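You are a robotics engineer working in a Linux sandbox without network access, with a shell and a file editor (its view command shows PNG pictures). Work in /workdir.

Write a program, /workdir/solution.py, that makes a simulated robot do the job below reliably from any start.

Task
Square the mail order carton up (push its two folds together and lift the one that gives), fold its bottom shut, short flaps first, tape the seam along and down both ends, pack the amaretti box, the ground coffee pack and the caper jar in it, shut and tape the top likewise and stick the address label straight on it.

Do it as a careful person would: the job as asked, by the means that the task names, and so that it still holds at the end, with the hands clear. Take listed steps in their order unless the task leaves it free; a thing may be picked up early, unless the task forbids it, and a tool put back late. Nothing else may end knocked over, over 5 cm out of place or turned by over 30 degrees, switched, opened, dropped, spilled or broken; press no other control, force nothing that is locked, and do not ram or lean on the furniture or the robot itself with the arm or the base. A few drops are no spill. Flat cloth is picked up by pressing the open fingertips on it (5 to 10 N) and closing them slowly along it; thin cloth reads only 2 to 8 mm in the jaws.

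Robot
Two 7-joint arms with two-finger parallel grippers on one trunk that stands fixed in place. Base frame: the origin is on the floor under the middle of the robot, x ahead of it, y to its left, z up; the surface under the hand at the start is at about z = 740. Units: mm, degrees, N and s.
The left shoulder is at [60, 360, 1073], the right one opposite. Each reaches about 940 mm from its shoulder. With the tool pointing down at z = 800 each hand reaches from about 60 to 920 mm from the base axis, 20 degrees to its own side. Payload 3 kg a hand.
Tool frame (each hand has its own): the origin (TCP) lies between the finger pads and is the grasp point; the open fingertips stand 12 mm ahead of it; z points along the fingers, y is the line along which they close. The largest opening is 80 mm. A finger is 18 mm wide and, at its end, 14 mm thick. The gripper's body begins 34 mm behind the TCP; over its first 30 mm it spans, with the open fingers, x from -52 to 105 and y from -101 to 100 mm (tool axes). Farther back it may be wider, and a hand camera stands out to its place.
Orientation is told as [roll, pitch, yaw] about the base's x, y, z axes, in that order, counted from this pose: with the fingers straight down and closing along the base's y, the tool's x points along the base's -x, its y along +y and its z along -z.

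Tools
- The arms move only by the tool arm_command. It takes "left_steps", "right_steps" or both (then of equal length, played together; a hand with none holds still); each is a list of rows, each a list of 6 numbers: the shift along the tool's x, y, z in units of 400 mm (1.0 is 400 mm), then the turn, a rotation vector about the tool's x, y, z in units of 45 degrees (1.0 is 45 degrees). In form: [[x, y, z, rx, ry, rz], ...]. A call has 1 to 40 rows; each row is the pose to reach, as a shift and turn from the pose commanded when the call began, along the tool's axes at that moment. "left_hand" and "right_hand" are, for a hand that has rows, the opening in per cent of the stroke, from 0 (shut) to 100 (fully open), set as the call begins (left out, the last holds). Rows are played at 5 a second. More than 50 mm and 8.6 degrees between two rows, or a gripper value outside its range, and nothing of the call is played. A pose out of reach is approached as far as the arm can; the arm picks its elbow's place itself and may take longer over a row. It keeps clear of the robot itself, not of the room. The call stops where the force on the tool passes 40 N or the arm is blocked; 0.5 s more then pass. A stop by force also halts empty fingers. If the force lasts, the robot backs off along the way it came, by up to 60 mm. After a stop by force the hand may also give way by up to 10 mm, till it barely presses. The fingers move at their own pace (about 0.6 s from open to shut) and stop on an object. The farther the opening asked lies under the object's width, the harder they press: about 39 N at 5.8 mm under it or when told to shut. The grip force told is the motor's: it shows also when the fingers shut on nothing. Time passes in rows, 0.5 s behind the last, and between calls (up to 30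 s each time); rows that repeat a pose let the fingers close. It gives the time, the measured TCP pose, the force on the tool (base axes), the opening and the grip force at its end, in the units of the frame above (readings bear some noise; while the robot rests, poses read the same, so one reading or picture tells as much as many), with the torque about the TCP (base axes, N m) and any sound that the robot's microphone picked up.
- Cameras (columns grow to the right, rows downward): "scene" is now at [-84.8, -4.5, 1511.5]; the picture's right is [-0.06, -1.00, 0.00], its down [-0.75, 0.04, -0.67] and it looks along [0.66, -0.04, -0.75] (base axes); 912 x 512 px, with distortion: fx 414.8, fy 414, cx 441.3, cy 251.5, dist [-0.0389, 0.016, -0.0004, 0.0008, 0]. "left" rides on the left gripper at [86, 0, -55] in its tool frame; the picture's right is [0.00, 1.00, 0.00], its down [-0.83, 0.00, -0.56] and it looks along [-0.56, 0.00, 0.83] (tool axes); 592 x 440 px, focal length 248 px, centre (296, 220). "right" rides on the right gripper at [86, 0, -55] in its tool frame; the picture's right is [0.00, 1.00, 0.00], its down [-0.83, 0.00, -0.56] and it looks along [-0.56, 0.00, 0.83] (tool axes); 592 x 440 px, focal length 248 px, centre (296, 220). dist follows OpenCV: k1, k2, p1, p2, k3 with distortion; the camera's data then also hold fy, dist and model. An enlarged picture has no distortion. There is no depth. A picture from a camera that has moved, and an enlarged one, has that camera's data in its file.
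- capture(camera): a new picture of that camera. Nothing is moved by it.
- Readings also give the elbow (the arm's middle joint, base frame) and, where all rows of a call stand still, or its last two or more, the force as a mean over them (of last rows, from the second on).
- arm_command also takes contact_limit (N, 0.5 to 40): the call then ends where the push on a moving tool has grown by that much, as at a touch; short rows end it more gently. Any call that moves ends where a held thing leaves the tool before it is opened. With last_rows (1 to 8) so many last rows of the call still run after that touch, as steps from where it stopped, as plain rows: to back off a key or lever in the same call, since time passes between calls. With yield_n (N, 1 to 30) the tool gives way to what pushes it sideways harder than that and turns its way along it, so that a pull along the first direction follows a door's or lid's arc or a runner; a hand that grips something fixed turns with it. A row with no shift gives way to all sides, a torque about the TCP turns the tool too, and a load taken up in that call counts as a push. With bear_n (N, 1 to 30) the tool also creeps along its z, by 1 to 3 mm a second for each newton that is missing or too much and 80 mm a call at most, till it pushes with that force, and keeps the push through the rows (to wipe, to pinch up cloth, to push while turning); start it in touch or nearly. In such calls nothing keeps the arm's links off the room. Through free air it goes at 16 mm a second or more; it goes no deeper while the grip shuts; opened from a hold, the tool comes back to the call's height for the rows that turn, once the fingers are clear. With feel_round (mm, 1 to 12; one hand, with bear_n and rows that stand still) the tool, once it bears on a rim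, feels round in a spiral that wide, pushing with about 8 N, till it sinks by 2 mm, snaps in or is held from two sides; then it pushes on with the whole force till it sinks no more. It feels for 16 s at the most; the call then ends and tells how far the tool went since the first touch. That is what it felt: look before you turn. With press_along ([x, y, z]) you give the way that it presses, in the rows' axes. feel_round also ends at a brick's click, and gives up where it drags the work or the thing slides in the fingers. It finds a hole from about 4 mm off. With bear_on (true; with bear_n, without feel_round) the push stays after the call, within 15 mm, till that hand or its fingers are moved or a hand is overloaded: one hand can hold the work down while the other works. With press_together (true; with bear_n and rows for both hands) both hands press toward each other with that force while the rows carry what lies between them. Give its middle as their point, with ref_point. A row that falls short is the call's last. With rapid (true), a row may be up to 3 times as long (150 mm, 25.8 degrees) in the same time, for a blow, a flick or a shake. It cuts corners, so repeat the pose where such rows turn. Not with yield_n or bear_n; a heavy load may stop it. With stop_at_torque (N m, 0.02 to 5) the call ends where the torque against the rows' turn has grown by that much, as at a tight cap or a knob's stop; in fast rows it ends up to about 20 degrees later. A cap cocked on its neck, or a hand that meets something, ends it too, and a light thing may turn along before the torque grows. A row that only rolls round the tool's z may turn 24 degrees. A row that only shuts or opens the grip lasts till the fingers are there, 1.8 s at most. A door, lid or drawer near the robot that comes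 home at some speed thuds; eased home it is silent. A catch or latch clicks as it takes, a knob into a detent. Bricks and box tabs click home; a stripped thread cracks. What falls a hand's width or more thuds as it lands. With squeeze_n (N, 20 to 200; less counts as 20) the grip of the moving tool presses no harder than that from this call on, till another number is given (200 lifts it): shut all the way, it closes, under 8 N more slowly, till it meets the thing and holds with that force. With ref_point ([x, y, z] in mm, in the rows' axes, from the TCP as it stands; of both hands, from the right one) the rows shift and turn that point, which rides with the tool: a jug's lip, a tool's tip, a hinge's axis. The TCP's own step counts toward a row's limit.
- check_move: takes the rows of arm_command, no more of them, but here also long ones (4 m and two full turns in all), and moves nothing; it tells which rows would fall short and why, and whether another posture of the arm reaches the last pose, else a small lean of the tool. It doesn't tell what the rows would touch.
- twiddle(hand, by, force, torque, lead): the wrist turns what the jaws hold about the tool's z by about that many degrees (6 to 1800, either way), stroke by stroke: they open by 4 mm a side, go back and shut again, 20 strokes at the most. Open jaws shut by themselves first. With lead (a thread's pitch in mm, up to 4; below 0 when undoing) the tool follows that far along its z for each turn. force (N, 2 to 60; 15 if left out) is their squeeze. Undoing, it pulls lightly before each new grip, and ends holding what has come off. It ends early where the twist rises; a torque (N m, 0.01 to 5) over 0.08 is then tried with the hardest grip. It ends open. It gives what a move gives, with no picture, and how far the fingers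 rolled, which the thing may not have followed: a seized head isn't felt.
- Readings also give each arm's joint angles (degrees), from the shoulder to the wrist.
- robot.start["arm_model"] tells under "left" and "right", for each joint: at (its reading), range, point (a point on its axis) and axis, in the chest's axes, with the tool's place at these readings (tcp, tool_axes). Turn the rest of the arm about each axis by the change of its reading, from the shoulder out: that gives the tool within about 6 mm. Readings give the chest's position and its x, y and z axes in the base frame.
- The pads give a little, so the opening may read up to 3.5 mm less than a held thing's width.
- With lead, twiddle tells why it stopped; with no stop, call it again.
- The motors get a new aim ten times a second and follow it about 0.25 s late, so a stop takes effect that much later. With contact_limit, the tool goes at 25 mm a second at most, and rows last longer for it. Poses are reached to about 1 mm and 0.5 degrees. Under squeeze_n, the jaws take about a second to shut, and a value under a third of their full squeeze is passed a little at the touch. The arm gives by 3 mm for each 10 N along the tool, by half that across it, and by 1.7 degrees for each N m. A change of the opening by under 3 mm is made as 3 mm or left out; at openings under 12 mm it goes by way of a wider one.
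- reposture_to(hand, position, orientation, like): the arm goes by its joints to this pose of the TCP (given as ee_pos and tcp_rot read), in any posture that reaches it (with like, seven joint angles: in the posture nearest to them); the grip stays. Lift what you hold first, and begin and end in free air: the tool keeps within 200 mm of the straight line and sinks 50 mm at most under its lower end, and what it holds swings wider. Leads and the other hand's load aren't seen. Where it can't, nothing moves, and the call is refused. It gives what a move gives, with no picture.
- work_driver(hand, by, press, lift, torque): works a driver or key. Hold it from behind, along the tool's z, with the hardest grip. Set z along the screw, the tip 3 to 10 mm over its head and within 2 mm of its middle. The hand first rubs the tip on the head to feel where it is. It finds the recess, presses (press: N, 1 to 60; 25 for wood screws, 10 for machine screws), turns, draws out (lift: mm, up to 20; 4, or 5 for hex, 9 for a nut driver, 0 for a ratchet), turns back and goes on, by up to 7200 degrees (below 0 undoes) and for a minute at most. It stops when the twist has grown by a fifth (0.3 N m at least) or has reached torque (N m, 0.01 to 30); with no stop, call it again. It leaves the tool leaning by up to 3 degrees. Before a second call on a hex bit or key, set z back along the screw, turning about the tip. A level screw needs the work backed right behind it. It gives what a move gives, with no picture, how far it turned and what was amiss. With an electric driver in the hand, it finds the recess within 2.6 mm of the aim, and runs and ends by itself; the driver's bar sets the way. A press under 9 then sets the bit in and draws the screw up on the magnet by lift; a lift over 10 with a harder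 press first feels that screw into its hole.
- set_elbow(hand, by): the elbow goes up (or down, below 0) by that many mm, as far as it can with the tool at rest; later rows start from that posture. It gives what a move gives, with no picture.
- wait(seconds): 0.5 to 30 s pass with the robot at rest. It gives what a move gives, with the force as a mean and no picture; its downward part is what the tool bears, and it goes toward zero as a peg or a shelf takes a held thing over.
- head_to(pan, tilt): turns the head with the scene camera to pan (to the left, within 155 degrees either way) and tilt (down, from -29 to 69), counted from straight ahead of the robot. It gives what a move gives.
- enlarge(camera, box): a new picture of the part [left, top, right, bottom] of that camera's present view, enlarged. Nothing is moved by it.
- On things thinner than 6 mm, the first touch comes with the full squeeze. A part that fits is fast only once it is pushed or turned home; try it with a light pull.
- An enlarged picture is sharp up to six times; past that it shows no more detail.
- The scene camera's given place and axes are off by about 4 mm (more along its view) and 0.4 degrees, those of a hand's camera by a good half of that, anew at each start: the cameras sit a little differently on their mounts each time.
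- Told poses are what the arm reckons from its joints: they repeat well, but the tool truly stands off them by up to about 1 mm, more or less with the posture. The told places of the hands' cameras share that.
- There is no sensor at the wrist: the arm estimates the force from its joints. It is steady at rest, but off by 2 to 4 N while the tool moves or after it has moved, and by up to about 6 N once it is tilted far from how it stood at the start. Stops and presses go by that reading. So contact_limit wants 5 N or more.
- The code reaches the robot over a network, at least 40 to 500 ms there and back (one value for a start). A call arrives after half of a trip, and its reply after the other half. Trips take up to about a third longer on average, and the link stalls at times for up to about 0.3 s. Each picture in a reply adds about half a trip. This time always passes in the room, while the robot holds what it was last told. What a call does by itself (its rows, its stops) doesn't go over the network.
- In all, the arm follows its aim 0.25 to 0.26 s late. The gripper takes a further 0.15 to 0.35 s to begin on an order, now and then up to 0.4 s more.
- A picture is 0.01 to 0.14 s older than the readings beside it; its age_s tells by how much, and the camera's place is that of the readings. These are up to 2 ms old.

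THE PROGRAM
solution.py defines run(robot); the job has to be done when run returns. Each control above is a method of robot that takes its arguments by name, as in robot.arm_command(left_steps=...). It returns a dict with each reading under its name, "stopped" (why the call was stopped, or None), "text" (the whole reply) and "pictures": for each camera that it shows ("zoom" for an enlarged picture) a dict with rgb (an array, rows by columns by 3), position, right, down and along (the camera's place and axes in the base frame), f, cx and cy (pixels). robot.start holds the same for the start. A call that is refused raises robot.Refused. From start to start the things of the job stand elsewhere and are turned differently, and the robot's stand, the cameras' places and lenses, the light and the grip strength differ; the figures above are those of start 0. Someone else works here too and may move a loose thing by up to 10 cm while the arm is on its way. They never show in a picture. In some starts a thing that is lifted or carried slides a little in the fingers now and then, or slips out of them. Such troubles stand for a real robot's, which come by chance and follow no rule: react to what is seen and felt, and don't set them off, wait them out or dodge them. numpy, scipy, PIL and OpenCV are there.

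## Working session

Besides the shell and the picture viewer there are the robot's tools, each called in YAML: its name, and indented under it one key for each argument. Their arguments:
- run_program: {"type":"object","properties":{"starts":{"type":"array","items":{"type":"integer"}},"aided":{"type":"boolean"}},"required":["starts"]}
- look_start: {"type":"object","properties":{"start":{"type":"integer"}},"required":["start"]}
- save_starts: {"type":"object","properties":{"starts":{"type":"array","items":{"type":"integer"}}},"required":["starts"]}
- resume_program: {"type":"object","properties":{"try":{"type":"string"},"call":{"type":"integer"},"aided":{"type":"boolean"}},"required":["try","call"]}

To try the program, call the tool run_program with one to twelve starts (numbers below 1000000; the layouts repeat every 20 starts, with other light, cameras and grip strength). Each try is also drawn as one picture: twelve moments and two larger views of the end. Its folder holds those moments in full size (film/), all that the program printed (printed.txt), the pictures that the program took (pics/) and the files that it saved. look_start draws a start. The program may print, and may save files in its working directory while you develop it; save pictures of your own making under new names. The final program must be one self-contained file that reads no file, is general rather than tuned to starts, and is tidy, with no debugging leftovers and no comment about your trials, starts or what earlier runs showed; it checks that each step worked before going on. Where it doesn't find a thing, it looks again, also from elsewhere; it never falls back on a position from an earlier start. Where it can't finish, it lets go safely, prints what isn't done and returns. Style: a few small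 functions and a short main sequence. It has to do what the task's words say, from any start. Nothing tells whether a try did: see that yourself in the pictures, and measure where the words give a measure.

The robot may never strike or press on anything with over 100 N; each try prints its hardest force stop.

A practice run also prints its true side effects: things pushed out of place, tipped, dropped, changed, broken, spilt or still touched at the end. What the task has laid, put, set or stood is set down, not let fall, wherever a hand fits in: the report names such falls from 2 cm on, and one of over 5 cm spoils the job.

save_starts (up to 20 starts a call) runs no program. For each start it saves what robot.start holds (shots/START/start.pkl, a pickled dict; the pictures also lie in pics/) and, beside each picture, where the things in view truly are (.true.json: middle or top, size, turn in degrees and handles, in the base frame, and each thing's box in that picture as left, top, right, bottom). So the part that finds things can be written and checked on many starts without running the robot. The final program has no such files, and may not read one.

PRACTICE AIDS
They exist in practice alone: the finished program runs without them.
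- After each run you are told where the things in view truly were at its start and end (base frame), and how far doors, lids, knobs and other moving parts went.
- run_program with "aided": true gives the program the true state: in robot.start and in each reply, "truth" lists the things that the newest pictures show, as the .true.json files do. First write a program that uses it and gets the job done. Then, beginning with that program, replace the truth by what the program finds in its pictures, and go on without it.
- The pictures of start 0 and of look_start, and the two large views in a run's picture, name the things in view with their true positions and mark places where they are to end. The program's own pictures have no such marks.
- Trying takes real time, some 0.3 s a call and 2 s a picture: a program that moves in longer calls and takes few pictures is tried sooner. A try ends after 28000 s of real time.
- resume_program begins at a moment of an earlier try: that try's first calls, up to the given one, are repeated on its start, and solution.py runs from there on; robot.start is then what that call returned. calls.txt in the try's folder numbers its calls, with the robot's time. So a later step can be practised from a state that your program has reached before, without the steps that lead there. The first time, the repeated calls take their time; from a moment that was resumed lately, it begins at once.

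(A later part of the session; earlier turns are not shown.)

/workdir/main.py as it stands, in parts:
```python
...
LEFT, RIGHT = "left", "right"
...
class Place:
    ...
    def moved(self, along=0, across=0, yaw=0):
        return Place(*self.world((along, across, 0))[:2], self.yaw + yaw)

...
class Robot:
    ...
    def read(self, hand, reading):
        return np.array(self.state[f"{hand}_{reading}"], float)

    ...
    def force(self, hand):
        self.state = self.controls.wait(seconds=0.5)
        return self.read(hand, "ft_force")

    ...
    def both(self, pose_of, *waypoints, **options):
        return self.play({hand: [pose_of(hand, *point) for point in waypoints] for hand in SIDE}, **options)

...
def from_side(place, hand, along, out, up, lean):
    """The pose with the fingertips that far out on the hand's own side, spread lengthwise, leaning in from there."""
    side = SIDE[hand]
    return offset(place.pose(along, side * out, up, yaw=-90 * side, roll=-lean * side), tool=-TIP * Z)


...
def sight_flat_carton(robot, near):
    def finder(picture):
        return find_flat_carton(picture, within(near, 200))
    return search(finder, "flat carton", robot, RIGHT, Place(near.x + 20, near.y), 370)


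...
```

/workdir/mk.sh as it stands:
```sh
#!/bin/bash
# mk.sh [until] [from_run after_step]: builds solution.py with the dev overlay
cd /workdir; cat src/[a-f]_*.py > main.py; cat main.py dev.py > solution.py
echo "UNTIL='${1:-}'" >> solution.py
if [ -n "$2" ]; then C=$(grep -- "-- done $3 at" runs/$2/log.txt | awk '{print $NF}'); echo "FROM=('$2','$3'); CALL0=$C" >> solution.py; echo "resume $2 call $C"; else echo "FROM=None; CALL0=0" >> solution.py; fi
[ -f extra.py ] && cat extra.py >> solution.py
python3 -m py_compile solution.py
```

```bash
cd /workdir && cat src/e_steps.py
```

```text
# ---------------------------------------------------------------- the goods

def sight_good(robot, bench, name):
    def finder(picture):
        return find_good(picture, name, within(bench.goods[name], 260))
    bench.goods[name] = search(finder, name, robot, LEFT, Place(*bench.goods[name].xy, -20), CARRY + 20)


def pick_good(robot, bench, name, boxed):
    """Takes one of the goods by its top with the left hand. Gives the grasp and the TCP's height in it."""
    _, width, height = GOODS[name][1]
    up = height + TIP - (12 if name == "caper jar" else 8)
    sight_good(robot, bench, name)
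    grasp, _ = choose_grasp(bench, name, boxed)
    robot.move(LEFT, grasp.pose(0, 0, CARRY), grasp.pose(0, 0, up + 75), grip=width + 16)
    seen = find_good(robot.picture(LEFT), name, within(bench.goods[name], 20))
    require(seen is not None, f"the {name} has been moved")
    bench.goods[name] = seen
    grasp, _ = choose_grasp(bench, name, boxed)
    robot.move(LEFT, grasp.pose(0, 0, up + 42))
    require(not robot.move(LEFT, grasp.pose(0, 0, up), step=5, contact_limit=10), f"something is in the way of the {name}")
    require(abs(robot.grip(0, LEFT, squeeze_n=20) - width) < 18, f"the fingers missed the {name}")
    robot.move(LEFT, grasp.pose(0, 0, up + 30), step=10)
    return grasp, up


def let_go_of_good(robot):
    robot.grip(robot.read(LEFT, "opening") + 9, LEFT)
    robot.shift(LEFT, 60 * Z, step=12)


def park_good(robot, bench, name, zones):
    grasp, up = pick_good(robot, bench, name, boxed=False)
    place = choose_parking(bench, name, zones)
    there = place.moved(-grasp.local(bench.goods[name].world(0 * Z))[0])
    robot.move(LEFT, grasp.pose(0, 0, up + 90), there.pose(0, 0, up + 90), there.pose(0, 0, up + 15), step=30)
    robot.move(LEFT, there.pose(0, 0, up), step=4, contact_limit=8)
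    bench.goods[name] = Place(place.x, place.y, wrap(place.yaw, 180))
    let_go_of_good(robot)
    robot.move(LEFT, there.pose(0, 0, CARRY))


def make_room(robot, bench):
    """Puts aside those goods that the carton would meet, then slides the flat carton to where it can be opened."""
    bench.spot = choose_spot(bench)
    flat = choose_flat_place(bench)
    zones = opening_zones(bench.carton, flat) + [(bench.carton, (-188, 188), (-134, 134))]
    zones += [(place, (-190, 190), (-125, 125)) for place in between(flat, bench.spot.moved(yaw=90), 4)]

    def in_the_way(name):
        points = good_points(name, bench.goods[name])
        return min(gap(points, *zone) for zone in zones) < 6 or choose_grasp(bench, name, True)[1] < 6

    robot.rest(RIGHT)
    unmoved = list(GOODS)
    while waiting := list(filter(in_the_way, unmoved)):
        name = max(waiting, key=lambda name: choose_grasp(bench, name, False)[1])
        park_good(robot, bench, name, zones)
        unmoved.remove(name)
    robot.rest(LEFT)
    for _ in range(3):
        bench.carton = sight_flat_carton(robot, bench.carton)
        if distance(bench.carton.xy, flat.xy) < 10 and abs(bench.carton.yaw - flat.yaw) < 5:
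            return
        slide_flat_carton(robot, bench.carton, flat)
        bench.carton = flat
    raise Trouble("the flat carton won't slide")


# ---------------------------------------------------------------- setting the carton up

def slide_flat_carton(robot, start, end):
    robot.move(RIGHT, start.pose(-20, 0, 150), start.pose(-20, 0, 40), grip=70)
    robot.move(RIGHT, start.pose(-20, 0, 10), step=3, contact_limit=6)
    up = robot.aim[RIGHT][0][2] - TABLE
    robot.move(RIGHT, *[start.pose(-20, 0, up)] * 4, end.pose(-20, 0, up), step=8, bear_n=10)
    robot.shift(RIGHT, 80 * Z, step=20)


def sight_carton(robot, bench, shape, angles, top):
    """Fits shape(*angles) from over the carton, whose top is that high. Keeps its place and gives the angles."""
    def finder(picture):
        place, fitted, match = picture.fit(picture.mask("card"), shape, bench.carton, angles, step=16)
        return (place, fitted) if match > 0.8 else None
    bench.carton, angles = search(finder, "carton", robot, RIGHT, Place(bench.carton.x - 20, bench.carton.y), top + 210)
    return angles


def open_carton(robot, bench):
    """Pushes the two folds together and lifts the right one, till the creases keep the carton ajar."""
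    bench.carton = sight_flat_carton(robot, bench.carton)
    frame = bench.carton.moved(yaw=-90)

    def at_fold(hand, out, up):
        return from_side(frame, hand, 0, out, up, 10)

    def lifted(hand, angle):
        if hand == LEFT:
            return from_side(frame, hand, 0, 192, 3.7, np.interp(angle, (35, 50), (10, 24)))
        return at_fold(hand, 192 - 152 * (cos(2) - cos(angle)), 3.7 + 152 * (sin(angle) - sin(2)))

    robot.both(at_fold, (204, 300), (204, 75), grip=60)
    robot.both(at_fold, (204, 20), step=12)
    robot.both(at_fold, (204, 3.7), (192, 3.7), step=3)
    robot.both(lifted, *[(angle,) for angle in range(4, 83, 3)], step=10)
    robot.shift(RIGHT, frame.axes @ (0, -12, 12), step=4)
    robot.shift(RIGHT, frame.axes @ (0, -80, 30), step=8)
    robot.shift(LEFT, frame.axes @ (0, 20, 100), step=20)
    robot.rest(LEFT)
    bench.carton = bench.carton.moved(11)
    shear, = sight_carton(robot, bench, lying_shape, [30], 150)
    require(shear > 18, "the carton fell flat again")


def stand_carton_up(robot, bench):
    """Lifts the carton by its upper bottom flap and stands it at the spot, bottom up."""
    shear, = sight_carton(robot, bench, lying_shape, [30], 150)
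    lying, standing = bench.carton, bench.spot.moved(yaw=90)
    up = 2 * WIDTH * sin(shear) + 6
    robot.rest(RIGHT)

    def pinch(place, across, up, lean):
        return place.pose(-5, across, up, yaw=180, roll=-lean)

    robot.move(LEFT, pinch(lying, 60, 280, 0), pinch(lying, 171, up + 54, 55), grip=48)
    robot.move(LEFT, pinch(lying, 159, up + 9, 55), pinch(lying, 117, up, 55), step=12)
    require(robot.grip(0, LEFT, squeeze_n=200) > 1, "the fingers missed the flap")
    back = -WIDTH * sin(shear)
    robot.move(LEFT, pinch(lying, 111, up + 74, 45), pinch(lying, 0, 268, 0), pinch(standing, back, 268, 0), step=12)
    robot.move(LEFT, pinch(standing, back, 249, 0), step=4)
    robot.grip(30, LEFT)
    robot.shift(LEFT, 60 * Z, step=15)
    robot.rest(LEFT)
    bench.carton = standing


def square_carton(robot, bench):
    """Shears the carton past square by its short flaps and back, so that it stays square."""
    start, = sight_carton(robot, bench, carton_shape, [28], 262)
    first = bench.carton
    inset = 15 * cos(start)  # towards the blunt corners, where a finger has room

    def pinch(hand, shear, up, aside=0):
        place = Place(first.x, first.y, first.yaw - (shear - start) / 7)
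        flap = place.moved(SIDE[hand] * (LENGTH - 1), 0, shear + 180)
        return flap.pose(SIDE[hand] * inset, SIDE[hand] * aside, up)

    robot.both(pinch, (start, 320, 3), grip=24)
    robot.both(pinch, (start, 285, 3), step=20)
    require(not robot.both(pinch, (start, 243, 3), step=5, contact_limit=8), "a finger met the edge of a flap")
    robot.both(pinch, (start, 243), grip=0)
    require(robot.grip(0, LEFT, RIGHT, squeeze_n=200) > 1, "the fingers missed a short flap")
    robot.both(pinch, *[(shear, 255) for shear in (*np.linspace(start, 140, 20), *np.linspace(135, 90, 9))], step=10)
    robot.both(pinch, (90, 245), step=4)
    robot.grip(30, LEFT, RIGHT)
    robot.both(pinch, (90, 320), step=20)
    robot.rest(LEFT)
    bench.carton = first.moved(yaw=(start - 90) / 7)


def turn_carton_to_spot(robot, bench):
    """Takes the carton by its near long flap and sets it on the spot, its seam pointing at the robot."""
    shear, = sight_carton(robot, bench, carton_shape, [90], 262)
    require(abs(shear - 90) < 6, "the carton is not square")
    robot.rest(RIGHT)

    def pinch(place, up):
        return place.pose(0, WIDTH, up, yaw=180)

    robot.move(LEFT, pinch(bench.carton, 320), grip=30)
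    robot.move(LEFT, pinch(bench.carton, 245), step=10)
    require(robot.grip(0, LEFT) > 1, "the fingers missed the long flap")
    robot.move(LEFT, pinch(bench.carton, 263), pinch(bench.spot, 263), step=8)
    robot.move(LEFT, pinch(bench.spot, 247), step=4)
    robot.grip(30, LEFT)
    robot.shift(LEFT, 60 * Z, step=15)
    robot.rest(LEFT)
    bench.carton = bench.spot


# ---------------------------------------------------------------- flaps

def fold_short_flaps(robot, box, rim, deep):
    """Each hand's inner finger strokes one short flap in; deep: far enough for it to stay below level."""
    def stroke(hand, end, up, out=3):
        return from_side(box, hand, -SIDE[hand] * (end + 54), out, rim - 4 + up, 18)

    robot.both(stroke, (135, 130, 120), (135, 110), grip=80)
    robot.both(stroke, (130, 42), step=20)
    inside = [(68, -3), (72, -28), (80, -37), (92, -37)] if deep else [(64, -12)]
    robot.both(stroke, (90, 46), (70, 31), (62, 10), *inside, step=6)
    robot.both(stroke, *[(70, -33), (66, -18)] * deep, (64, 30), step=8)
    robot.both(stroke, (90, 110), (90, 130, 150), step=25)


def on_long_flap(box, hand, rim, fold):
    """The pose that holds that side's long flap folded in so far, pushing from outside."""
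    radius, clear = np.clip(56 - fold / 4, 45, 56), 2 + 9 * abs(cos(40 + fold))
    out, up = WIDTH - radius * sin(fold) + clear * cos(fold), radius * cos(fold) + clear * sin(fold)
    return from_side(box, hand, 0, out, rim + up, 40)


def release_long_flaps(robot, box, rim):
    robot.both(lambda hand, fold: on_long_flap(box, hand, rim, fold), *[(fold,) for fold in range(80, 19, -10)], step=12)
    robot.both(lambda hand: from_side(box, hand, 0, 130, rim + 120, 40), (), step=20)


def fold_bottom(robot, bench):
    rim = FLAP + WALL
    sight_carton(robot, bench, carton_shape, [90], 262)
    fold_short_flaps(robot, bench.carton, rim, deep=True)
    robot.rest(LEFT)
    sight_carton(robot, bench, lambda: carton_shape(upper=(100, 0)), [], 262)
    box = bench.carton
    robot.both(lambda hand, out, up: from_side(box, hand, 0, out, rim + up, 40), (140, 130), grip=80)
    robot.both(lambda hand, out, up: from_side(box, hand, 0, out, rim + up, 40), (100, 58), step=25)
    robot.both(lambda hand, fold: on_long_flap(box, hand, rim, fold), *[(fold,) for fold in range(0, 93, 4)], step=6)
    release_long_flaps(robot, box, rim)
    robot.rest(LEFT)


def splay_top(robot, bench):
    """Creases the long top flaps outward, so that a hand can reach into the carton."""
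    sight_carton(robot, bench, lambda: carton_shape(lower=(90, 90), base=2), [], 190)
    box = bench.carton

    def inside(hand, out, up):
        return from_side(box, hand, 0, out, WALL + up, 25)

    def arc(angle):
        clear = 2 + 9 * abs(cos(angle - 25))
        return WIDTH + 58 * sin(angle) - clear * cos(angle), 58 * cos(angle) + clear * sin(angle)

    robot.both(inside, (170, 150), grip=40)
    robot.both(inside, (130, 130), (52, 100), step=25)
    robot.both(inside, (52, 58), *map(arc, range(0, 106, 5)), step=7)
    robot.both(inside, *map(arc, range(100, 39, -10)), (120, 130), step=15)
    robot.rest(LEFT)


def fold_top(robot, bench):
    """The left hand's body keeps the short flaps down till the first long flap covers them."""
    sight_carton(robot, bench, lambda fold: carton_shape(lower=(90, 90), upper=(0, fold), base=2), [-55], 190)
    box = bench.carton
    fold_short_flaps(robot, box, WALL, deep=False)

    def push(hand, *folds):
        robot.move(hand, *[on_long_flap(box, hand, WALL, fold) for fold in folds], step=6)

    def get_under(hand):
        robot.move(hand, from_side(box, hand, 0, 190, 220, 40), from_side(box, hand, 0, 175, 130, 40), step=20, grip=80)

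    robot.move(LEFT, box.pose(0, 35, 220, yaw=-90), grip=0)
    robot.move(LEFT, box.pose(0, 35, 130, yaw=-90), step=15)
    robot.move(LEFT, box.pose(0, 35, 74, yaw=-90), step=4)
    get_under(RIGHT)
    push(RIGHT, *range(-70, 41, 5))
    robot.move(LEFT, box.pose(0, 45, 100, yaw=-90), box.pose(0, 55, 220, yaw=-90), step=10)
    push(RIGHT, *range(45, 96, 5))
    get_under(LEFT)
    push(LEFT, *range(-70, 96, 5))
    release_long_flaps(robot, box, WALL)
    robot.rest(LEFT)


# ---------------------------------------------------------------- tape

GUN_GRIP = (-40, -16, 29)  # where the handle is held, in the lying gun's coordinates
ROLLER = np.array([181, 34])  # from there to the roller's axis: towards the nose, and away from the roll


def fetch_gun(robot, bench):
    def finder(picture):
        return find_gun(picture, within(bench.gun, 300))
    bench.gun = search(finder, "tape gun", robot, RIGHT, bench.gun.moved(-40), 280)
    grasp = bench.gun.pose(*GUN_GRIP)
    robot.move(RIGHT, offset(grasp, 45 * Z), grip=52)
    robot.move(RIGHT, grasp, step=8)
    require(abs(robot.grip(0, RIGHT, squeeze_n=200) - 22) < 4, "the fingers missed the tape gun's handle")
    robot.shift(RIGHT, 60 * Z, step=10)
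    robot.shift(RIGHT, 200 * Z)


def return_gun(robot, bench):
    grasp = bench.gun.pose(*GUN_GRIP)
    robot.move(RIGHT, offset(grasp, 250 * Z), offset(grasp, 30 * Z))
    robot.move(RIGHT, grasp, step=4, contact_limit=10)
    robot.grip(52, RIGHT)
    robot.shift(RIGHT, 60 * Z, step=15)
    robot.rest(RIGHT)


def hold_long_flaps(robot, box, rim):
    """The left hand straddles the seam and wipes both long flaps down."""
    robot.move(LEFT, box.pose(-70, 0, rim + 130), box.pose(-70, 0, rim + 85), grip=80)
    robot.move(LEFT, box.pose(-70, 0, rim + 56), step=6)
    for fold in range(50, 91, 10):
        out, up = WIDTH - 60 * sin(fold) + 2 * cos(fold), 60 * cos(fold) + 2 * sin(fold) + TIP - 3 * (fold == 90)
        robot.move(LEFT, box.pose(-70, 0, rim + up), step=4, grip=2 * out)


def run_tape(robot, box, rim):
    """Rolls tape up the far end, along the seam and down the near end, and cuts it."""
    longer = 0

    def gun(along, up, tilt, across=0):
        roller = box.pose(along, across, rim + 2 + up, yaw=-90, roll=90, pitch=-tilt)
        return offset(roller, tool=(ROLLER[0] + longer, ROLLER[1], 0))

    def roll(*waypoints, step=5):
        robot.move(RIGHT, *[gun(*point) for point in waypoints], step=step)

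    roll((100, 90, 30, -250), (150, 10, 10, -150), (150, -20, 0, -60), (145, -45, 0), step=45)
    roll((128, -45, 0))
    roll((118.5, -45, 0), step=2)
    roll((118.5, 0, 0), (118, 7, 3), (114, 13, 6), (108, 17, 10), step=4)
    free = robot.force(RIGHT)[2]
    for longer in np.arange(-1.5, -15, -1.5):
        roll((108, 17, 10))
        if robot.force(RIGHT)[2] - free > 8:
            break
    else:
        raise Trouble("the roller does not meet the carton")
    longer += 7
    roll((70, 10, 10))
    robot.shift(LEFT, 30 * Z, step=5)
    robot.shift(LEFT, box.axes @ (0, 170, 60), step=25, grip=80)
    roll((-80, 10, 15))
    robot.move(LEFT, from_side(box, LEFT, 30, 82, rim + 53, 40))
    robot.move(LEFT, from_side(box, LEFT, 30, 52, rim + 18, 40), step=10)
    robot.move(LEFT, from_side(box, LEFT, 30, 52, rim + 1, 40), step=2)
    roll((-110, 10, 12), (-116, 8, 12), (-120, 3, 12), (-120, -3, 12), (-118, -9, 15),
         (-118, -13, 25), (-117.5, -18, 35), (-117, -25, 44), (-117, -50, 44), step=4)
    roll((-117.5, -50, 36), (-120, -50, 30), (-122.5, -50, 24), step=4)
    robot.shift(RIGHT, box.axes @ (-20, 0, 0), step=4)
    robot.shift(RIGHT, (-10, -70, 20), step=10)
    robot.shift(LEFT, (0, 20, 30), step=8)
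    robot.shift(RIGHT, (0, -150, 60))
    robot.rest(LEFT)


def tape_seam(robot, bench, base):
    """Tapes the upper end shut; the carton's walls begin that high over the table."""
    lower = (0, 0) if base == FLAP else (90, 90)
    sight_carton(robot, bench, lambda: carton_shape(lower=lower, upper=(90, 40), base=base), [], base + WALL + 60)
    rim = WALL + (FLAP if base == FLAP else 0)
    robot.rest(RIGHT)
    hold_long_flaps(robot, bench.carton, rim)
    fetch_gun(robot, bench)
    run_tape(robot, bench.carton, rim)
    return_gun(robot, bench)


def tape_bottom(robot, bench):
    tape_seam(robot, bench, FLAP)


def tape_top(robot, bench):
    tape_seam(robot, bench, 2)


# ---------------------------------------------------------------- turning over and packing

def quarter_turn(robot, box, grasp, heights, axes):
    """Squeezes the carton between the hands at grasp (along, up, from its middle) and tips it away from the robot."""
    def squeeze(hand, angle, clear, lift):
        tipped = box.axes @ turn(Y, angle)
        middle = box.world((0, 0, heights[0] * cos(angle) + heights[1] * sin(angle) + lift))
        return middle + tipped @ (grasp[0], SIDE[hand] * (91.8 + clear), grasp[1]), tipped @ axes[hand]

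    robot.both(squeeze, (0, 40, 30), grip=40)
    robot.both(squeeze, (0, 8, 0), step=20)
    robot.both(squeeze, (0, -4, 0), (0, -4, 12), step=3)
    robot.both(squeeze, *[(angle, -4, 12) for angle in range(5, 91, 5)], step=20)
    robot.both(squeeze, (90, -4, 1), (90, 10, 1), step=3)
    robot.both(squeeze, (90, 40, 30), step=25)


def turn_over(robot, bench):
    sight_carton(robot, bench, lambda: carton_shape(upper=(90, 90)), [], 190)
    box, origin = bench.carton, Place(0, 0)
    robot.both(lambda hand: from_side(box, hand, -68, 170, 290, 40), ())
    quarter_turn(robot, box, (-68, 75), (94.7, 114), {hand: from_side(origin, hand, 0, 0, 0, 82)[1] for hand in SIDE})
    axes = {hand: turn(Y, -90) @ from_side(origin, hand, 0, 0, 0, 78)[1] @ turn(Z, 180) for hand in SIDE}
    quarter_turn(robot, box, (-15.5, 68), (114, 94.7), axes)
    robot.both(lambda hand: (box.world((30, SIDE[hand] * 170, 230)), robot.aim[hand][1]), ())
    robot.both(lambda hand: box.pose(0, SIDE[hand] * 230, 300), ())
    robot.rest(LEFT)


PACKING = {  # where each goes (along, across, the hand's yaw), the TCP's height there, and where it is lowered
    "amaretti box": ((-57, 15, -180), 77, -40),
    "ground coffee pack": ((60, 15, 0), 77, 52),
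    "caper jar": ((3, -41, -90), 69, 3),
}


def pack_good(robot, bench, name):
    (along, across, yaw), low, entry = PACKING[name]
    box = bench.carton
    grasp, _ = pick_good(robot, bench, name, boxed=True)
    robot.move(LEFT, grasp.pose(0, 0, CARRY), box.pose(entry, across + 150, CARRY, yaw), box.pose(entry, across, CARRY, yaw))
    robot.picture(LEFT)
    robot.move(LEFT, box.pose(entry, across, 165, yaw), step=20)
    robot.move(LEFT, box.pose(entry, across, 110, yaw), box.pose(along, across, 95, yaw), box.pose(along, across, low, yaw), step=6)
    let_go_of_good(robot)
    robot.move(LEFT, box.pose(entry, across, CARRY, yaw), box.pose(entry, across + 200, CARRY + 20, -45))
    del bench.goods[name]


def pack_goods(robot, bench):
    for name in list(bench.goods):
        sight_carton(robot, bench, lambda fold: carton_shape(lower=(90, 90), upper=(0, fold), base=2), [-55], 190)
        robot.rest(RIGHT)
        pack_good(robot, bench, name)
    robot.rest(LEFT)


# ---------------------------------------------------------------- the label

def closed_shape():
    return [block((-114, 114), (-78, 78), (0, WALL + 2))]


def clear_the_feeder(robot, bench):
    """Pushes the carton to the right as far as the hand needs to get at the label."""
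    box = bench.carton
    for shift in range(0, 200, 10):
        points = box.moved(0, -shift).world(patch((-114, 114), (-78, 78)))
        if min(gap(points, bench.label, (-235, -57), (-50, 50)), gap(points, bench.label, (-150, -57), (-115, 0))) > 10:
            break
    if shift:
        robot.move(LEFT, from_side(box, LEFT, 0, 110, 200, 25), grip=80)
        robot.move(LEFT, from_side(box, LEFT, 0, 100, 90, 25), step=20)
        robot.move(LEFT, from_side(box, LEFT, 0, 87 - shift, 90, 25), from_side(box, LEFT, 0, 105 - shift, 95, 25), step=8)
        robot.rest(LEFT)
        bench.carton = box.moved(0, -shift)


def peel_label(robot, bench):
    def finder(picture):
        return find_label(picture, within(bench.label, 200))
    bench.label = search(finder, "label", robot, LEFT, Place(bench.label.x - 40, bench.label.y), 280)
    robot.rest(LEFT)

    def pinch(along, up):
        return bench.label.pose(along, 0, up, yaw=90, pitch=-55)

    robot.move(RIGHT, bench.carton.pose(-60, -60, 320, yaw=90), pinch(-125, 260), pinch(-115, 150), grip=30)
    robot.move(RIGHT, pinch(-85, 95), step=15)
    robot.move(RIGHT, pinch(-55, 77), step=4)
    robot.move(RIGHT, pinch(-52, 85), step=3, grip=16)
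    robot.move(RIGHT, pinch(-47, 93), step=3)
    robot.grip(0, RIGHT, squeeze_n=20)
    robot.move(RIGHT, pinch(-65, 100), pinch(-85, 125), pinch(-85, 160), step=5)
    robot.move(RIGHT, pinch(-85, 250), step=15)


def stick_label(robot, bench):
    """Lays the label lengthwise on the right half of the top, from its far end, and presses it on."""
    sight_carton(robot, bench, closed_shape, [], 190)
    robot.rest(RIGHT)
    clear_the_feeder(robot, bench)
    sight_carton(robot, bench, closed_shape, [], 190)
    robot.rest(RIGHT)
    box, top = bench.carton, WALL + 2
    peel_label(robot, bench)

    def held(along, up):
        return box.pose(along - 6, -36, top + up, yaw=90, pitch=-40)

    def press(along):
        robot.move(LEFT, from_side(box, LEFT, along, -31, top + 25, 35), step=20)
        robot.move(LEFT, from_side(box, LEFT, along, -31, top + 2, 35), step=3)

    robot.move(RIGHT, held(0, 135), step=25)
    robot.move(RIGHT, held(0, 100), held(-5, 88), held(-15, 75), held(-25, 58), held(-33, 42), held(-39, 28), step=4)
    robot.move(LEFT, from_side(box, LEFT, 45, 180, 260, 35), from_side(box, LEFT, 45, 60, 190, 35), grip=0)
    press(40)
    robot.grip(16, RIGHT)
    robot.move(RIGHT, held(-55, 26), step=3)
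    robot.move(RIGHT, held(-85, 50), step=8)
    robot.move(RIGHT, held(-130, 150), step=25)
    robot.rest(RIGHT)
    for along in (0, -40):
        robot.shift(LEFT, 25 * Z, step=8)
        press(along)
    robot.shift(LEFT, 25 * Z, step=8)
    robot.rest(LEFT)
    sight_carton(robot, bench, closed_shape, [], 190)
    robot.rest(RIGHT)


STEPS = (make_room, open_carton, stand_carton_up, square_carton, turn_carton_to_spot, fold_bottom, tape_bottom,
         turn_over, splay_top, pack_goods, fold_top, tape_top, stick_label)
```

```bash
cd /workdir && cat src/b_vision.py && ls runs | tail -5 && cat runs/046_start9/log.txt | cut -c1-260 | head -40
```

```text
# ---------------------------------------------------------------- vision

COLOURS = {  # ranges of log(red/green), log(blue/green) and log(brightness), each against the table's grey
    "card": ((0.08, 0.29), (-0.52, -0.15), (-9, 9)),
    "red": ((0.55, 9), (-0.45, 9), (-9, 9)),
    "green": ((-9, -0.13), (-0.6, 0.1), (-9, 9)),
    "gold": ((0.08, 0.36), (-9, -0.52), (-9, 9)),
    "white": ((-0.12, 0.12), (-0.2, 0.15), (0.72, 9)),
    "table": ((-0.08, 0.08), (-0.1, 0.1), (-0.7, 0.6)),
}
FINGER_ROW = 280  # in a hand's picture, the fingers show below this row


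class Picture:
    """A camera's picture with its colour cast taken out."""

    def __init__(self, data, on_hand):
        self.origin = np.array(data["position"], float)
        self.axes = np.array([data["right"], data["down"], data["along"]], float)
        self.lens = np.array([[data["f"], 0, data["cx"]], [0, data.get("fy") or data["f"], data["cy"]], [0, 0, 1]])
        rgb = np.ascontiguousarray(data["rgb"][:, :, :3])
        if data.get("dist") is not None:
            rgb = cv2.undistort(rgb, self.lens, np.array(data["dist"], float))
        red, green, blue = np.moveaxis(np.log(cv2.GaussianBlur(rgb.astype(np.float32), (0, 0), 0.8) + 4), 2, 0)
        tones = np.dstack([red - green, blue - green, green])
        samples = tones[::4, ::4].reshape(-1, 3)
        samples = samples[(samples[:, 2] > 3.3) & (samples[:, 2] < 4.8)]
        grey = np.array([0.05, -0.05, 4.2])
        for radius in (0.2, 0.12, 0.08, 0.05):
            near = samples[distance(samples[:, :2], grey[:2]) < radius]
            grey = np.median(near, axis=0) if len(near) else grey
        self.tones = tones - grey
        self.open = np.ones(green.shape, bool)
        self.open[FINGER_ROW:] = not on_hand
        self.print_size = 7 if on_hand else 3

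    def mask(self, colour):
        low, high = np.transpose(COLOURS[colour])
        return ((self.tones > low) & (self.tones < high)).all(axis=2)

    def pixels(self, points):
        seen = (points - self.origin) @ self.axes.T @ self.lens.T
        return seen[:, :2] / np.maximum(seen[:, 2:], 20)

    def points(self, pixels, up):
        """Where these pixels lie, if that is so high over the table."""
        rays = np.c_[pixels, np.ones(len(pixels))] @ np.linalg.inv(self.lens).T @ self.axes
        return self.origin + rays * ((TABLE + up - self.origin[2]) / np.minimum(rays[:, 2:], -0.05))

    def draw(self, parts, place):
        canvas = np.zeros(self.open.shape, np.uint8)
        for part in parts:
            corners = np.round(self.pixels(place.world(part)) * 16).astype(np.int32)
            cv2.fillConvexPoly(canvas, cv2.convexHull(corners), 1, shift=4)
        return canvas

    def blobs(self, colour):
        """The convex outlines of the patches of a colour, largest first. Pale print counts with a patch."""
        mask = self.mask(colour).astype(np.uint8)
        if colour in ("red", "green"):
            reach = np.ones((self.print_size,) * 2)
            mask |= cv2.dilate(cv2.medianBlur(mask, 3), reach) & (self.tones[:, :, 2] > 0.6) & ~self.mask("card")
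            mask = cv2.morphologyEx(mask, cv2.MORPH_CLOSE, reach)
        mask = cv2.medianBlur(mask, 3)
        outlines = cv2.findContours(mask, cv2.RETR_EXTERNAL, cv2.CHAIN_APPROX_NONE)[0]
        return sorted((cv2.convexHull(o)[:, 0] for o in outlines if len(o) > 12), key=cv2.contourArea, reverse=True)

    def footprint(self, outline, up):
        """The place, length and width of the least rectangle round an outline at that height."""
        (x, y), (length, width), yaw = cv2.minAreaRect(self.points(outline, up)[:, :2].astype(np.float32))
        if width > length:
            length, width, yaw = width, length, yaw + 90
        return Place(x, y, wrap(yaw, 180)), length, width

    def filled(self, outlines):
        canvas = np.zeros(self.open.shape, np.uint8)
        for outline in outlines:
            cv2.fillConvexPoly(canvas, outline, 1)
        return canvas > 0

    def fit(self, mask, shape, place, angles=(), step=8.0):
        """Shifts, turns and folds shape(*angles) till it covers the mask best. Gives place, angles and the match."""
        gain = cv2.GaussianBlur(np.where(mask, 1, -1).astype(np.float32), (0, 0), 1.5) * self.open

        def drawn(values):
            return self.draw(shape(*values[3:]), Place(*values[:3]))

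        def score(values):
            return gain[drawn(values) > 0].sum()

        values = np.array([place.x, place.y, place.yaw, *angles], float)
        best = score(values)
        moves = np.diag([1, 1] + [0.6] * (len(values) - 2))
        while step > 0.2:
            before = best
            for move in (*moves, *-moves):
                while (trial := score(values + step * move)) > best:
                    values, best = values + step * move, trial
            step = step if best > before else step / 2
        inside = drawn(values)
        near = (cv2.dilate(inside, np.ones((15, 15))) > 0) & self.open
        match = (mask & (inside > 0))[near].sum() / max((mask | (inside > 0))[near].sum(), 1)
        return Place(*values[:3]), values[3:], match


def find_block(picture, colour, parts, wanted):
    """The place of a one-coloured convex thing, among the patches that wanted(place) accepts; or None."""
    found = []
    low, high = parts[0].min(axis=0), parts[0].max(axis=0)
    for outline in picture.blobs(colour):
        place, length, width = picture.footprint(outline, (low[2] + high[2]) / 2)
        if wanted(place) and 0.7 < length / (high - low)[0] < 1.9 and 0.7 < width / (high - low)[1] < 2.6:
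            mask = picture.filled([outline])
            found += [picture.fit(mask, lambda: parts, place.moved(yaw=yaw)) for yaw in (0, 60, -60)]
    place, _, match = max(found, key=lambda fit: fit[2], default=(None, None, 0))
    return Place(place.x, place.y, wrap(place.yaw, 180)) if match > 0.72 else None


def find_good(picture, name, wanted):
    return find_block(picture, GOODS[name][0], good_shape(name), wanted)


def find_label(picture, wanted):
    return find_block(picture, "white", LABEL_SHAPE, wanted)


def find_gun(picture, wanted):
    found = []
    outlines = [o for o in picture.blobs("red") if wanted(picture.footprint(o, 30)[0])]
    for outline in outlines:
        hub, length, width = picture.footprint(outline, 56)
        if 42 < width and length < 95:
            for yaw in range(-60, 61, 30):
                guess = Place(hub.x, hub.y, yaw).moved(-37, -10)
                found.append(picture.fit(picture.filled(outlines), lambda: GUN_SHAPE, guess))
    place, _, match = max(found, key=lambda fit: fit[2], default=(None, None, 0))
    return place if match > 0.72 else None


def find_flat_carton(picture, wanted):
    for outline in picture.blobs("card"):
        place, length, width = picture.footprint(outline, 8)
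        if wanted(place) and abs(length - 375) < 50 and abs(width - 262) < 50:
            place = Place(place.x, place.y, wrap(place.yaw, 180, 80))
            place, _, match = picture.fit(picture.mask("card"), lambda: lying_shape(2), place)
            if match > 0.8:
                return place
    return None


def find_table(picture):
    """The x of the table's front edge, the y of its left one, and points along the foot of the leaflet behind."""
    xs, ys = np.arange(200, 1200, 4), np.arange(-700, 700, 4)
    pixels = picture.pixels(block(xs, ys, [TABLE])).astype(np.float32).reshape(len(xs), len(ys), 2)

    def plan(colour):
        mask = cv2.remap(picture.mask(colour).astype(np.uint8), pixels, None, cv2.INTER_NEAREST)
        return cv2.morphologyEx(mask, cv2.MORPH_OPEN, np.ones((5, 5)))

    _, patches, sizes, _ = cv2.connectedComponentsWithStats(plan("table"))
    top = patches == 1 + sizes[1:, cv2.CC_STAT_AREA].argmax()
    front = np.median(xs[top[:, abs(ys) < 300].argmax(axis=0)]) + 10
    left = np.median(ys[::-1][top[abs(xs - front - 200) < 150, ::-1].argmax(axis=1)]) - 10
    paper = plan("white") * (xs > front + 340)[:, None]
    paper[-1] = 1
    return front, left, np.c_[xs[paper.argmax(axis=0)], ys, np.full(len(ys), TABLE)][(ys < 0)][::4]
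042_start9
043_start9
044_start9
045_start9
046_start9
== open_carton
[23] open_carton:1166 t=47 l p[ 557.8   -2.  1051.5] r[  0 -10 -90] F[ 0.2 -0.5  0.6] T[ 2  4 24] o59.7 | r p[ 562.3 -414.5 1052.2] r[  0 -10  90] F[-0.7  1.4  0. ] T[-24 -10 -12] o60.0 
[24] open_carton:1167 t=50 l p[557.7  -3.  791.6] r[  0 -10 -90] F[-0.5  1.6 -0.1] T[-19 -24  29] o59.7 | r p[ 561.4 -415.5  792.8] r[  0 -10  90] F[1.1 2.2 0.1] T[-31  18  -7] o60.0 
[25] open_carton:1171 t=53 l p[557.7  -6.5 755.3] r[  0 -10 -90] F[-0.2  0.   1.7] T[ 14 -33  31] o59.7 | r p[ 561.9 -411.8  756. ] r[  0 -10  90] F[-0.7  1.4  0.4] T[-21  -1  -9] o60.0 
[26] open_carton:1171 t=54 l p[558.2 -13.9 755.8] r[  0 -10 -90] F[0.5 1.9 0.5] T[ 2  5 20] o59.7 | r p[ 561.9 -405.4  756.3] r[  0 -10  90] F[-0.8 -0.2  0.6] T[-11   1 -10] o60.0 
[27] open_carton:1173 t=56 l p[558.  -14.3 756. ] r[  0 -10 -90] F[0.3 0.9 0.7] T[ 7 -2 22] o59.7 | r p[ 561.6 -403.7  765.7] r[  0 -10  90] F[-1.4  0.1  0.2] T[ -5  -1 -26] o60.0 
[28] open_carton:1173 t=57 l p[558.  -14.1 755.8] r[  0 -10 -90] F[0.3 0.9 0.8] T[ 5 -1 22] o59.7 | r p[ 561.7 -403.9  765.6] r[  0 -10  90] F[-1.4  0.1  0.1] T[ -4  -1 -27] o60.0 
[29] open_carton:1173 t=59 l p[557.9 -15.1 755.8] r[  0 -10 -90] F[0.1 1.7 0.1] T[-1  4 11] o59.7 | r p[ 561.2 -403.9  778. ] r[  0 -10  90] F[-0.5 -0.4 -0.9] T[  5   4 -23] o60.0 
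[30] open_carton:1173 t=60 l p[557.8 -15.1 755.9] r[  0 -10 -90] F[0.1 1.8 0. ] T[ 0  4 10] o59.7 | r p[ 561.3 -403.9  778.3] r[  0 -10  90] F[-0.4 -0.5 -0.8] T[  5   4 -23] o60.0 
[31] open_carton:1173 t=60 l p[557.8 -16.2 755.8] r[  0 -10 -90] F[-0.3  1.6 -0.1] T[-1 -2 31] o59.7 | r p[ 561.6 -402.8  778.1] r[  0 -10  90] F[-0.6 -0.7 -0.5] T[  3  -1 -20] o60.0 
[32] open_carton:1173 t=62 l p[557.8 -16.2 755.7] r[  0 -10 -90] F[-0.2  1.5 -0.2] T[-1 -1 31] o59.7 | r p[ 561.6 -402.9  778.1] r[  0 -10  90] F[-0.6 -0.7 -0.5] T[  4  -2 -20] o60.0 
[33] picture scene bbf=0 btf=0 bw=178 fbf=0 ftf=0 lbf=0 ltf=0 lw=2 I[510.0, -137.0, 818.0] -90.0
[34] open_carton:1173 t=63 l p[557.5 -17.1 755.6] r[  0 -10 -90] F[-0.3  2.1  0. ] T[ -4 -13  26] o59.7 | r p[ 561.6 -401.7  778.1] r[  0 -10  90] F[-0.7 -0.9 -1. ] T[  8  -6 -20] o60.0 
[35] open_carton:1173 t=64 l p[557.6 -17.1 755.6] r[  0 -10 -90] F[-0.4  2.2  0. ] T[ -5 -14  27] o59.7 | r p[ 561.6 -401.8  778.1] r[  0 -10  90] F[-0.7 -0.9 -0.9] T[  7  -5 -21] o60.0 
[36] picture scene bbf=0 btf=0 bw=178 fbf=0 ftf=0 lbf=0 ltf=0 lw=2 I[510.0, -138.0, 818.0] -90.0
[37] open_carton:1179 t=67 l p[557.6  -7.2 755.3] r[  0 -10 -90] F[-0.3 -0.8 -0.6] T[ 10 -25  22] o59.7 | r p[ 562.2 -411.3  758.3] r[  0 -10  90] F[-1.6  2.   4.3] T[ 4 -3 -6] o60.0 
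[38] open_carton:1171 t=68 l p[557.5  -6.9 754.5] r[  0 -10 -90] F[-0.3 -0.9 -0.2] T[ 22 -19  27] o59.7 | r p[ 562.2 -411.4  758.2] r[  0 -10  90] F[-1.2  1.8  4.1] T[ 4 -3 -6] o60.0 
[39] open_carton:1171 t=69 l p[558.  -14.6 754. ] r[  0 -10 -90] F[-1.   0.8  1.5] T[  0 -21  20] o59.7 | r p[ 562.5 -405.9  758.5] r[  0 -10  90] F[-0.1 -2.3  3.3] T[  2  -4 -14] o60.0 
[40] open_carton:1173 t=71 l p[558.  -14.6 754.2] r[  0 -10 -90] F[-0.8  0.4  1.5] T[ -8 -28  32] o59.7 | r p[ 561.3 -404.4  766.2] r[  0 -10  90] F[-0.7  0.9 -1.2] T[-12  -3 -22] o60.0 
[41] open_carton:1173 t=72 l p[558.  -14.6 754.1] r[  0 -10 -90] F[-0.8  0.3  1.4] T[ -7 -29  32] o59.7 | r p[ 561.4 -404.5  766.1] r[  0 -10  90] F[-0.7  0.8 -1.3] T[-12  -3 -22] o60.0 
[42] open_carton:1173 t=73 l p[558.1 -15.2 754.1] r[  0 -10 -90] F[0.3 0.5 1.4] T[-4 -5 34] o59.7 | r p[ 561.4 -403.8  777.8] r[  0 -10  90] F[-1.2  0.3 -1.3] T[ -6  -1 -25] o60.0 
[43] open_carton:1173 t=74 l p[558.1 -15.2 754.1] r[  0 -10 -90] F[0.2 0.5 1.4] T[-3 -5 34] o59.7 | r p[ 561.4 -403.9  777.6] r[  0 -10  90] F[-1.1  0.3 -1.3] T[ -7   0 -26] o60.0 
[44] open_carton:1173 t=75 l p[557.9 -16.4 754.2] r[  0 -10 -90] F[0.  1.  1.5] T[ 5 -8 38] o59.7 | r p[ 561.9 -402.9  777.4] r[  0 -10  90] F[-1.1  0.3 -1.2] T[ -9  -3 -24] o60.0 
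[45] open_carton:1173 t=76 l p[557.8 -16.3 754.1] r[  0 -10 -90] F[-0.1  1.   1.3] T[ 3 -9 37] o59.7 | r p[ 561.8 -403.   777.4] r[  0 -10  90] F[-1.1  0.3 -1.2] T[ -9  -2 -24] o60.0 
[46] picture scene bbf=0 btf=0 bw=178 fbf=0 ftf=0 lbf=0 ltf=0 lw=2 I[511.0, -137.0, 818.0] -90.0
[47] open_carton:1173 t=78 l p[557.6 -17.2 754.3] r[  0 -10 -90] F[0.1 1.4 0.8] T[-16  -8  33] o59.7 | r p[ 561.9 -402.2  777.6] r[  0 -10  90] F[-0.7  0.  -1. ] T[ -7  -2 -22] o60.0 
[48] open_carton:1173 t=79 l p[557.6 -17.2 754.3] r[  0 -10 -90] F[0.2 1.2 0.6] T[-16  -7  34] o59.7 | r p[ 561.9 -402.2  777.6] r[  0 -10  90] F[-0.7  0.  -0.9] T[ -7  -2 -22] o60.0 
[49] picture scene bbf=0 btf=0 bw=178 fbf=0 ftf=0 lbf=0 ltf=0 lw=2 I[511.0, -138.0, 818.0] -90.0
[50] open_carton:1179 t=82 l p[557.7  -7.  754.2] r[  0 -10 -90] F[-0.3  0.4  0.2] T[  3 -13  25] o59.7 | r p[ 562.3 -411.4  758.1] r[  0 -10  90] F[0.1 2.  3.4] T[  0  10 -21] o60.0 
[51] open_carton:1171 t=83 l p[557.8  -7.1 754.1] r[  0 -10 -90] F[-0.4  0.4  0.2] T[  4 -14  24] o59.7 | r p[ 561.7 -411.9  758.6] r[  0 -10  90] F[-0.7  1.  -0.4] T[-15   5 -21] o60.0 
[52] open_carton:1171 t=84 l p[558.  -14.  754.4] r[  0 -10 -90] F[-0.3  1.9  0.3] T[-22 -14  18] o59.7 | r p[ 562.1 -405.1  759. ] r[  0 -10  90] F[-1.5 -0.1  1. ] T[-14 -18 -22] o60.0 
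[53] open_carton:1173 t=86 l p[557.6 -14.9 754.4] r[  0 -10 -90] F[ 0.   1.8 -0.3] T[-3 12 13] o59.7 | r p[ 561.4 -404.2  768.5] r[  0 -10  90] F[-0.8 -0.1 -0.3] T[ -4  -9 -15] o60.0 
[54] open_carton:1173 t=87 l p[557.6 -14.9 754.5] r[  0 -10 -90] F[-0.1  1.9 -0.2] T[-5 10 13] o59.7 | r p[ 561.6 -404.3  768.4] r[  0 -10  90] F[-0.9  0.1  0.1] T[ -6  -9 -16] o60.0 
[55] open_carton:1173 t=88 l p[557.7 -14.8 754.4] r[  0 -10 -90] F[ 0.   1.9 -0.2] T[-5 11 12] o59.7 | r p[ 561.8 -403.9  780.9] r[  0 -10  90] F[-1.4 -0.7 -1.3] T[ 11  -9 -19] o60.0 
[56] open_carton:1173 t=89 l p[557.6 -14.8 754.5] r[  0 -10 -90] F[-0.1  1.8 -0.3] T[-4 10 13] o59.7 | r p[ 561.7 -403.9  780.7] r[  0 -10  90] F[-1.5 -0.7 -1.2] T[ 10 -10 -19] o60.0 
[57] open_carton:1173 t=90 l p[557.4 -15.8 754.1] r[  0 -10 -90] F[-0.9  2.   0.2] T[ -3 -26  30] o59.7 | r p[ 561.7 -402.8  780.7] r[  0 -10  90] F[-1.2 -0.1 -1.4] T[  5 -10 -20] o60.0 
[58] open_carton:1173 t=91 l p[557.4 -15.8 754.1] r[  0 -10 -90] F[-1.   1.9  0.2] T[ -2 -28  30] o59.7 | r p[ 561.7 -402.9  780.6] r[  0 -10  90] F[-1.2 -0.1 -1.4] T[  4  -9 -20] o60.0 
[59] picture scene bbf=0 btf=0 bw=178 fbf=0 ftf=0 lbf=0 ltf=0 lw=2 I[511.0, -141.0, 818.0] -89.0
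[60] open_carton:1173 t=92 l p[557.5 -17.2 753.5] r[  0 -10 -90] F[-1.3  1.9  1.2] T[-11 -28  43] o59.7 | r p[ 562.1 -401.8  780.7] r[  0 -10  90] F[-0.9 -0.1 -1.7] T[  5  -7 -19] o60.0 
[61] open_carton:1173 t=93 l p[557.5 -17.2 753.5] r[  0 -10 -90] F[-1.1  1.8  0.9] T[-11 -31  42] o59.7 | r p[ 562.  -401.9  780.7] r[  0 -10  90] F[-0.9  0.  -1.6] T[  5  -7 -20] o60.0 
```

```bash
cd /workdir && cat runs/045_start9/log.txt | cut -c1-260 | tail -22; ls runs/005*; cat runs/005*/printed.txt | cut -c1-300 | head -60
```

```text
[28] open_carton:693 t=58 l p[563.2   1.9 754.7] r[  0 -21 -90] F[ 0.1  1.8 -0.2] T[-2 -5 14] o59.7 | r p[ 562.1 -369.8  869.4] r[ 0 -9 90] F[ 0.4  1.6 -0.7] T[-12   8 -15] o60.0 
Traceback (most recent call last):
  File "solution.py", line 1149, in run
    DO(step, robot, bench)
    ~~^^^^^^^^^^^^^^^^^^^^
  File "solution.py", line 1161, in DO
    def DO(step, robot, bench): step(robot, bench)
                                ~~~~^^^^^^^^^^^^^^
  File "solution.py", line 693, in open_carton
    robot.both(lifted, *[(angle,) for angle in range(4, 83, 3)], step=10)
    ~~~~~~~~~~^^^^^^^^^^^^^^^^^^^^^^^^^^^^^^^^^^^^^^^^^^^^^^^^^^^^^^^^^^^
  File "solution.py", line 402, in both
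    return self.play({hand: [pose_of(hand, *point) for point in waypoints] for hand in SIDE}, **options)
           ~~~~~~~~~^^^^^^^^^^^^^^^^^^^^^^^^^^^^^^^^^^^^^^^^^^^^^^^^^^^^^^^^^^^^^^^^^^^^^^^^^^^^^^^^^^^^
  File "solution.py", line 380, in play
    require("contact_limit" in options, f"the arm was stopped: {self.state['stopped']}")
    ~~~~~~~^^^^^^^^^^^^^^^^^^^^^^^^^^^^^^^^^^^^^^^^^^^^^^^^^^^^^^^^^^^^^^^^^^^^^^^^^^^^^
  File "solution.py", line 30, in require
    raise Trouble(complaint)
<run_path>.Trouble: the arm was stopped: stopped in row 17 (right hand): the force on the tool passed its limit at 47 N (the readings are from after the stop); the commanded pose is now the measured one

[29] picture scene bbf=0 btf=0 bw=178 fbf=0 ftf=0 lbf=0 ltf=0 lw=2 I[511.0, -124.0, 819.0] -90.0
calls.txt
film
film.png
pics
printed.txt
solution.py
[ 0.  -0.2 -1. ] [ 0.   0.2 -1. ] [-0.   1.  -0.2]
[1]  t=3.8 l p[559.5  -3.3 810.3] r[  0. -10. -90.] F[0.1 0.2 1.4] o63.9 | r p[ 559.8 -416.5  810.5] r[  0. -10.  90.] F[-1.1 -0.7 -0.1] o63.9
   q [ 18.  34.  17. 116.  -2.  26. -56.] [   6.   22.  -12.  134.   31.   30. -124.]
  [3] stopped in row 5 (left hand): the force on the tool changed by as much as was asked; the commanded pose now lies on the row's line, as far along as the tool got
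[3]  t=6.4 l p[559.8  -3.2 753.6] r[  0. -10. -90.] F[-0.5  1.4  1.3] o63.9 | r p[ 559.4 -415.7  762.2] r[  0. -10.  90.] F[0.3 2.5 0.2] o63.9
  [4] stopped in row 4 (right hand): the force on the tool changed by as much as was asked; the commanded pose now lies on the row's line, as far along as the tool got
[4]  t=7.9 l p[559.8  -3.5 753.8] r[  0. -10. -90.] F[-0.1  1.1  1.7] o63.9 | r p[ 558.9 -415.4  753.6] r[  0. -10.  90.] F[-1.   1.5  1.3] o63.9
[9]  t=11.4 l p[559.6 -12.9 755.6] r[  0. -10. -90.] F[0.2 0.7 0.4] o63.9 | r p[ 559.5 -407.4  755.5] r[  0. -10.  90.] F[-0.8  0.9  1.1] o63.9
[11]  t=13.3 l p[559.6 -13.  755.6] r[  0. -10. -90.] F[0.1 0.7 0.3] o63.9 | r p[ 560.  -404.9  755.6] r[  0. -10.  90.] F[-0.7  1.   1. ] o63.9
[13]  t=15.3 l p[559.7 -12.7 755.6] r[  0. -10. -90.] F[0.3 1.9 0.2] o63.9 | r p[ 559.5 -404.   755.7] r[  0. -10.  90.] F[-0.2 -0.3  1. ] o63.9
[15]  t=17.2 l p[559.7 -11.7 755.6] r[  0. -10. -90.] F[0.3 3.6 0.1] o63.9 | r p[ 559.7 -403.   755.8] r[  0. -10.  90.] F[-0.3 -2.3  1.1] o63.9
[17]  t=19.1 l p[559.7 -11.2 755.5] r[ -0. -10. -90.] F[0.2 4.3 0.5] o63.9 | r p[ 560.  -402.1  756.2] r[  0. -10.  90.] F[-0.1 -3.3  0.8] o63.9
    bbf=0 btf=0 bw=178 fbf=0 ftf=0 lbf=0 ltf=0 lw=2 rbf=0 rtf=0 rw=2 ([560.0, -132.0, 742.0], -90.0, 0) ([510.0, -132.0, 819.0], -90.0)
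[19]  t=20.5 l p[560.  -10.7 755. ] r[ -0. -10. -90.] F[0.8 4.8 0. ] o63.9 | r p[ 558.9 -400.7  775.9] r[  0. -10.  90.] F[-0.9 -3.  -1.5] o63.9
    bbf=0 btf=0 bw=178 fbf=0 ftf=0 lbf=0 ltf=0 lw=2 rbf=0 rtf=0 rw=2 ([560.0, -131.0, 747.0], -90.0, 3) ([511.0, -128.0, 824.0], -90.0)
[21]  t=22.4 l p[560.4  -7.  754.9] r[ -0. -10. -90.] F[-0.7 13.6 -0.2] o63.9 | r p[ 560.  -391.7  815.5] r[ -0. -10.  90.] F[ -2.2 -11.1  -0.7] o63.9
    bbf=0 btf=0 bw=169 fbf=0 ftf=0 lbf=0 ltf=0 lw=10 rbf=0 rtf=0 rw=10 ([561.0, -127.0, 752.0], -90.0, 5) ([511.0, -120.0, 829.0], -90.0)
[23]  t=24.6 l p[559.6  -9.8 754.5] r[ -0. -10. -90.] F[-0.3  8.4 -1.9] o63.9 | r p[ 559.6 -358.5  858.9] r[ -0. -10.  90.] F[-1.6 -7.2  2.6] o63.9
    bbf=0 btf=0 bw=135 fbf=0 ftf=0 lbf=0 ltf=0 lw=44 rbf=0 rtf=0 rw=44 ([560.0, -132.0, 742.0], -90.0, 0) ([510.0, -132.0, 819.0], -90.0)
```

```bash
cd /workdir && cat > extra.py <<'EOF'
def open_carton(robot, bench):
    frame = sight_flat_carton(robot, bench.carton).moved(yaw=-90)
    robot.both(lambda h: from_side(frame, h, 0, 204, 300, 10), (), grip=60)
    robot.both(lambda h: from_side(frame, h, 0, 204, 40, 10), (), step=30)
    for ul, ll, ur, lr in [(1.0,0,1.0,0),(2.2,10,2.2,10),(3.7,10,3.7,10),(2.2,10,6,10),(2.2,10,8,10),(1,3,7,10),(1.5,-5,1.5,-5)]:
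        def P(h, out, lift):
            return from_side(frame, h, 0, out, ul, ll) if h == LEFT else from_side(frame, h, 0, out, ur + lift, lr)
        robot.both(P, (202, 12), step=6); robot.both(P, (202, 0), step=3); robot.both(P, (190, 0), step=2); o = ''
        for out, lift in ((190, 0), (190, 18), (188, 18), (186, 18), (184, 18), (182, 18), (180, 18), (178, 18), (176,18)):
            robot.both(P, (out, lift), step=3); f = (robot.force(LEFT) - robot.read(RIGHT, 'ft_force'))[1] / 2
            robot.controls.capture(camera='scene'); T = robot.controls.now
            o += ' F%.1f/%.1f/%s' % (f, T['left wall']['now'] if 'left wall' in T else -1, T.get('mail order carton', {}).get('tilt'))
            if T.get('left wall', {}).get('now', 0) > 3.5 or f > 25 or (f < 2 and out < 189): break
        print((ul, ll, ur, lr), o)
        robot.both(P, (190, 18), (190, 3), (202, 3), step=3)
STEPS = (make_room, open_carton)
EOF
./mk.sh open_carton 045_start9 make_room
```

```text
resume 045_start9 call 22
```

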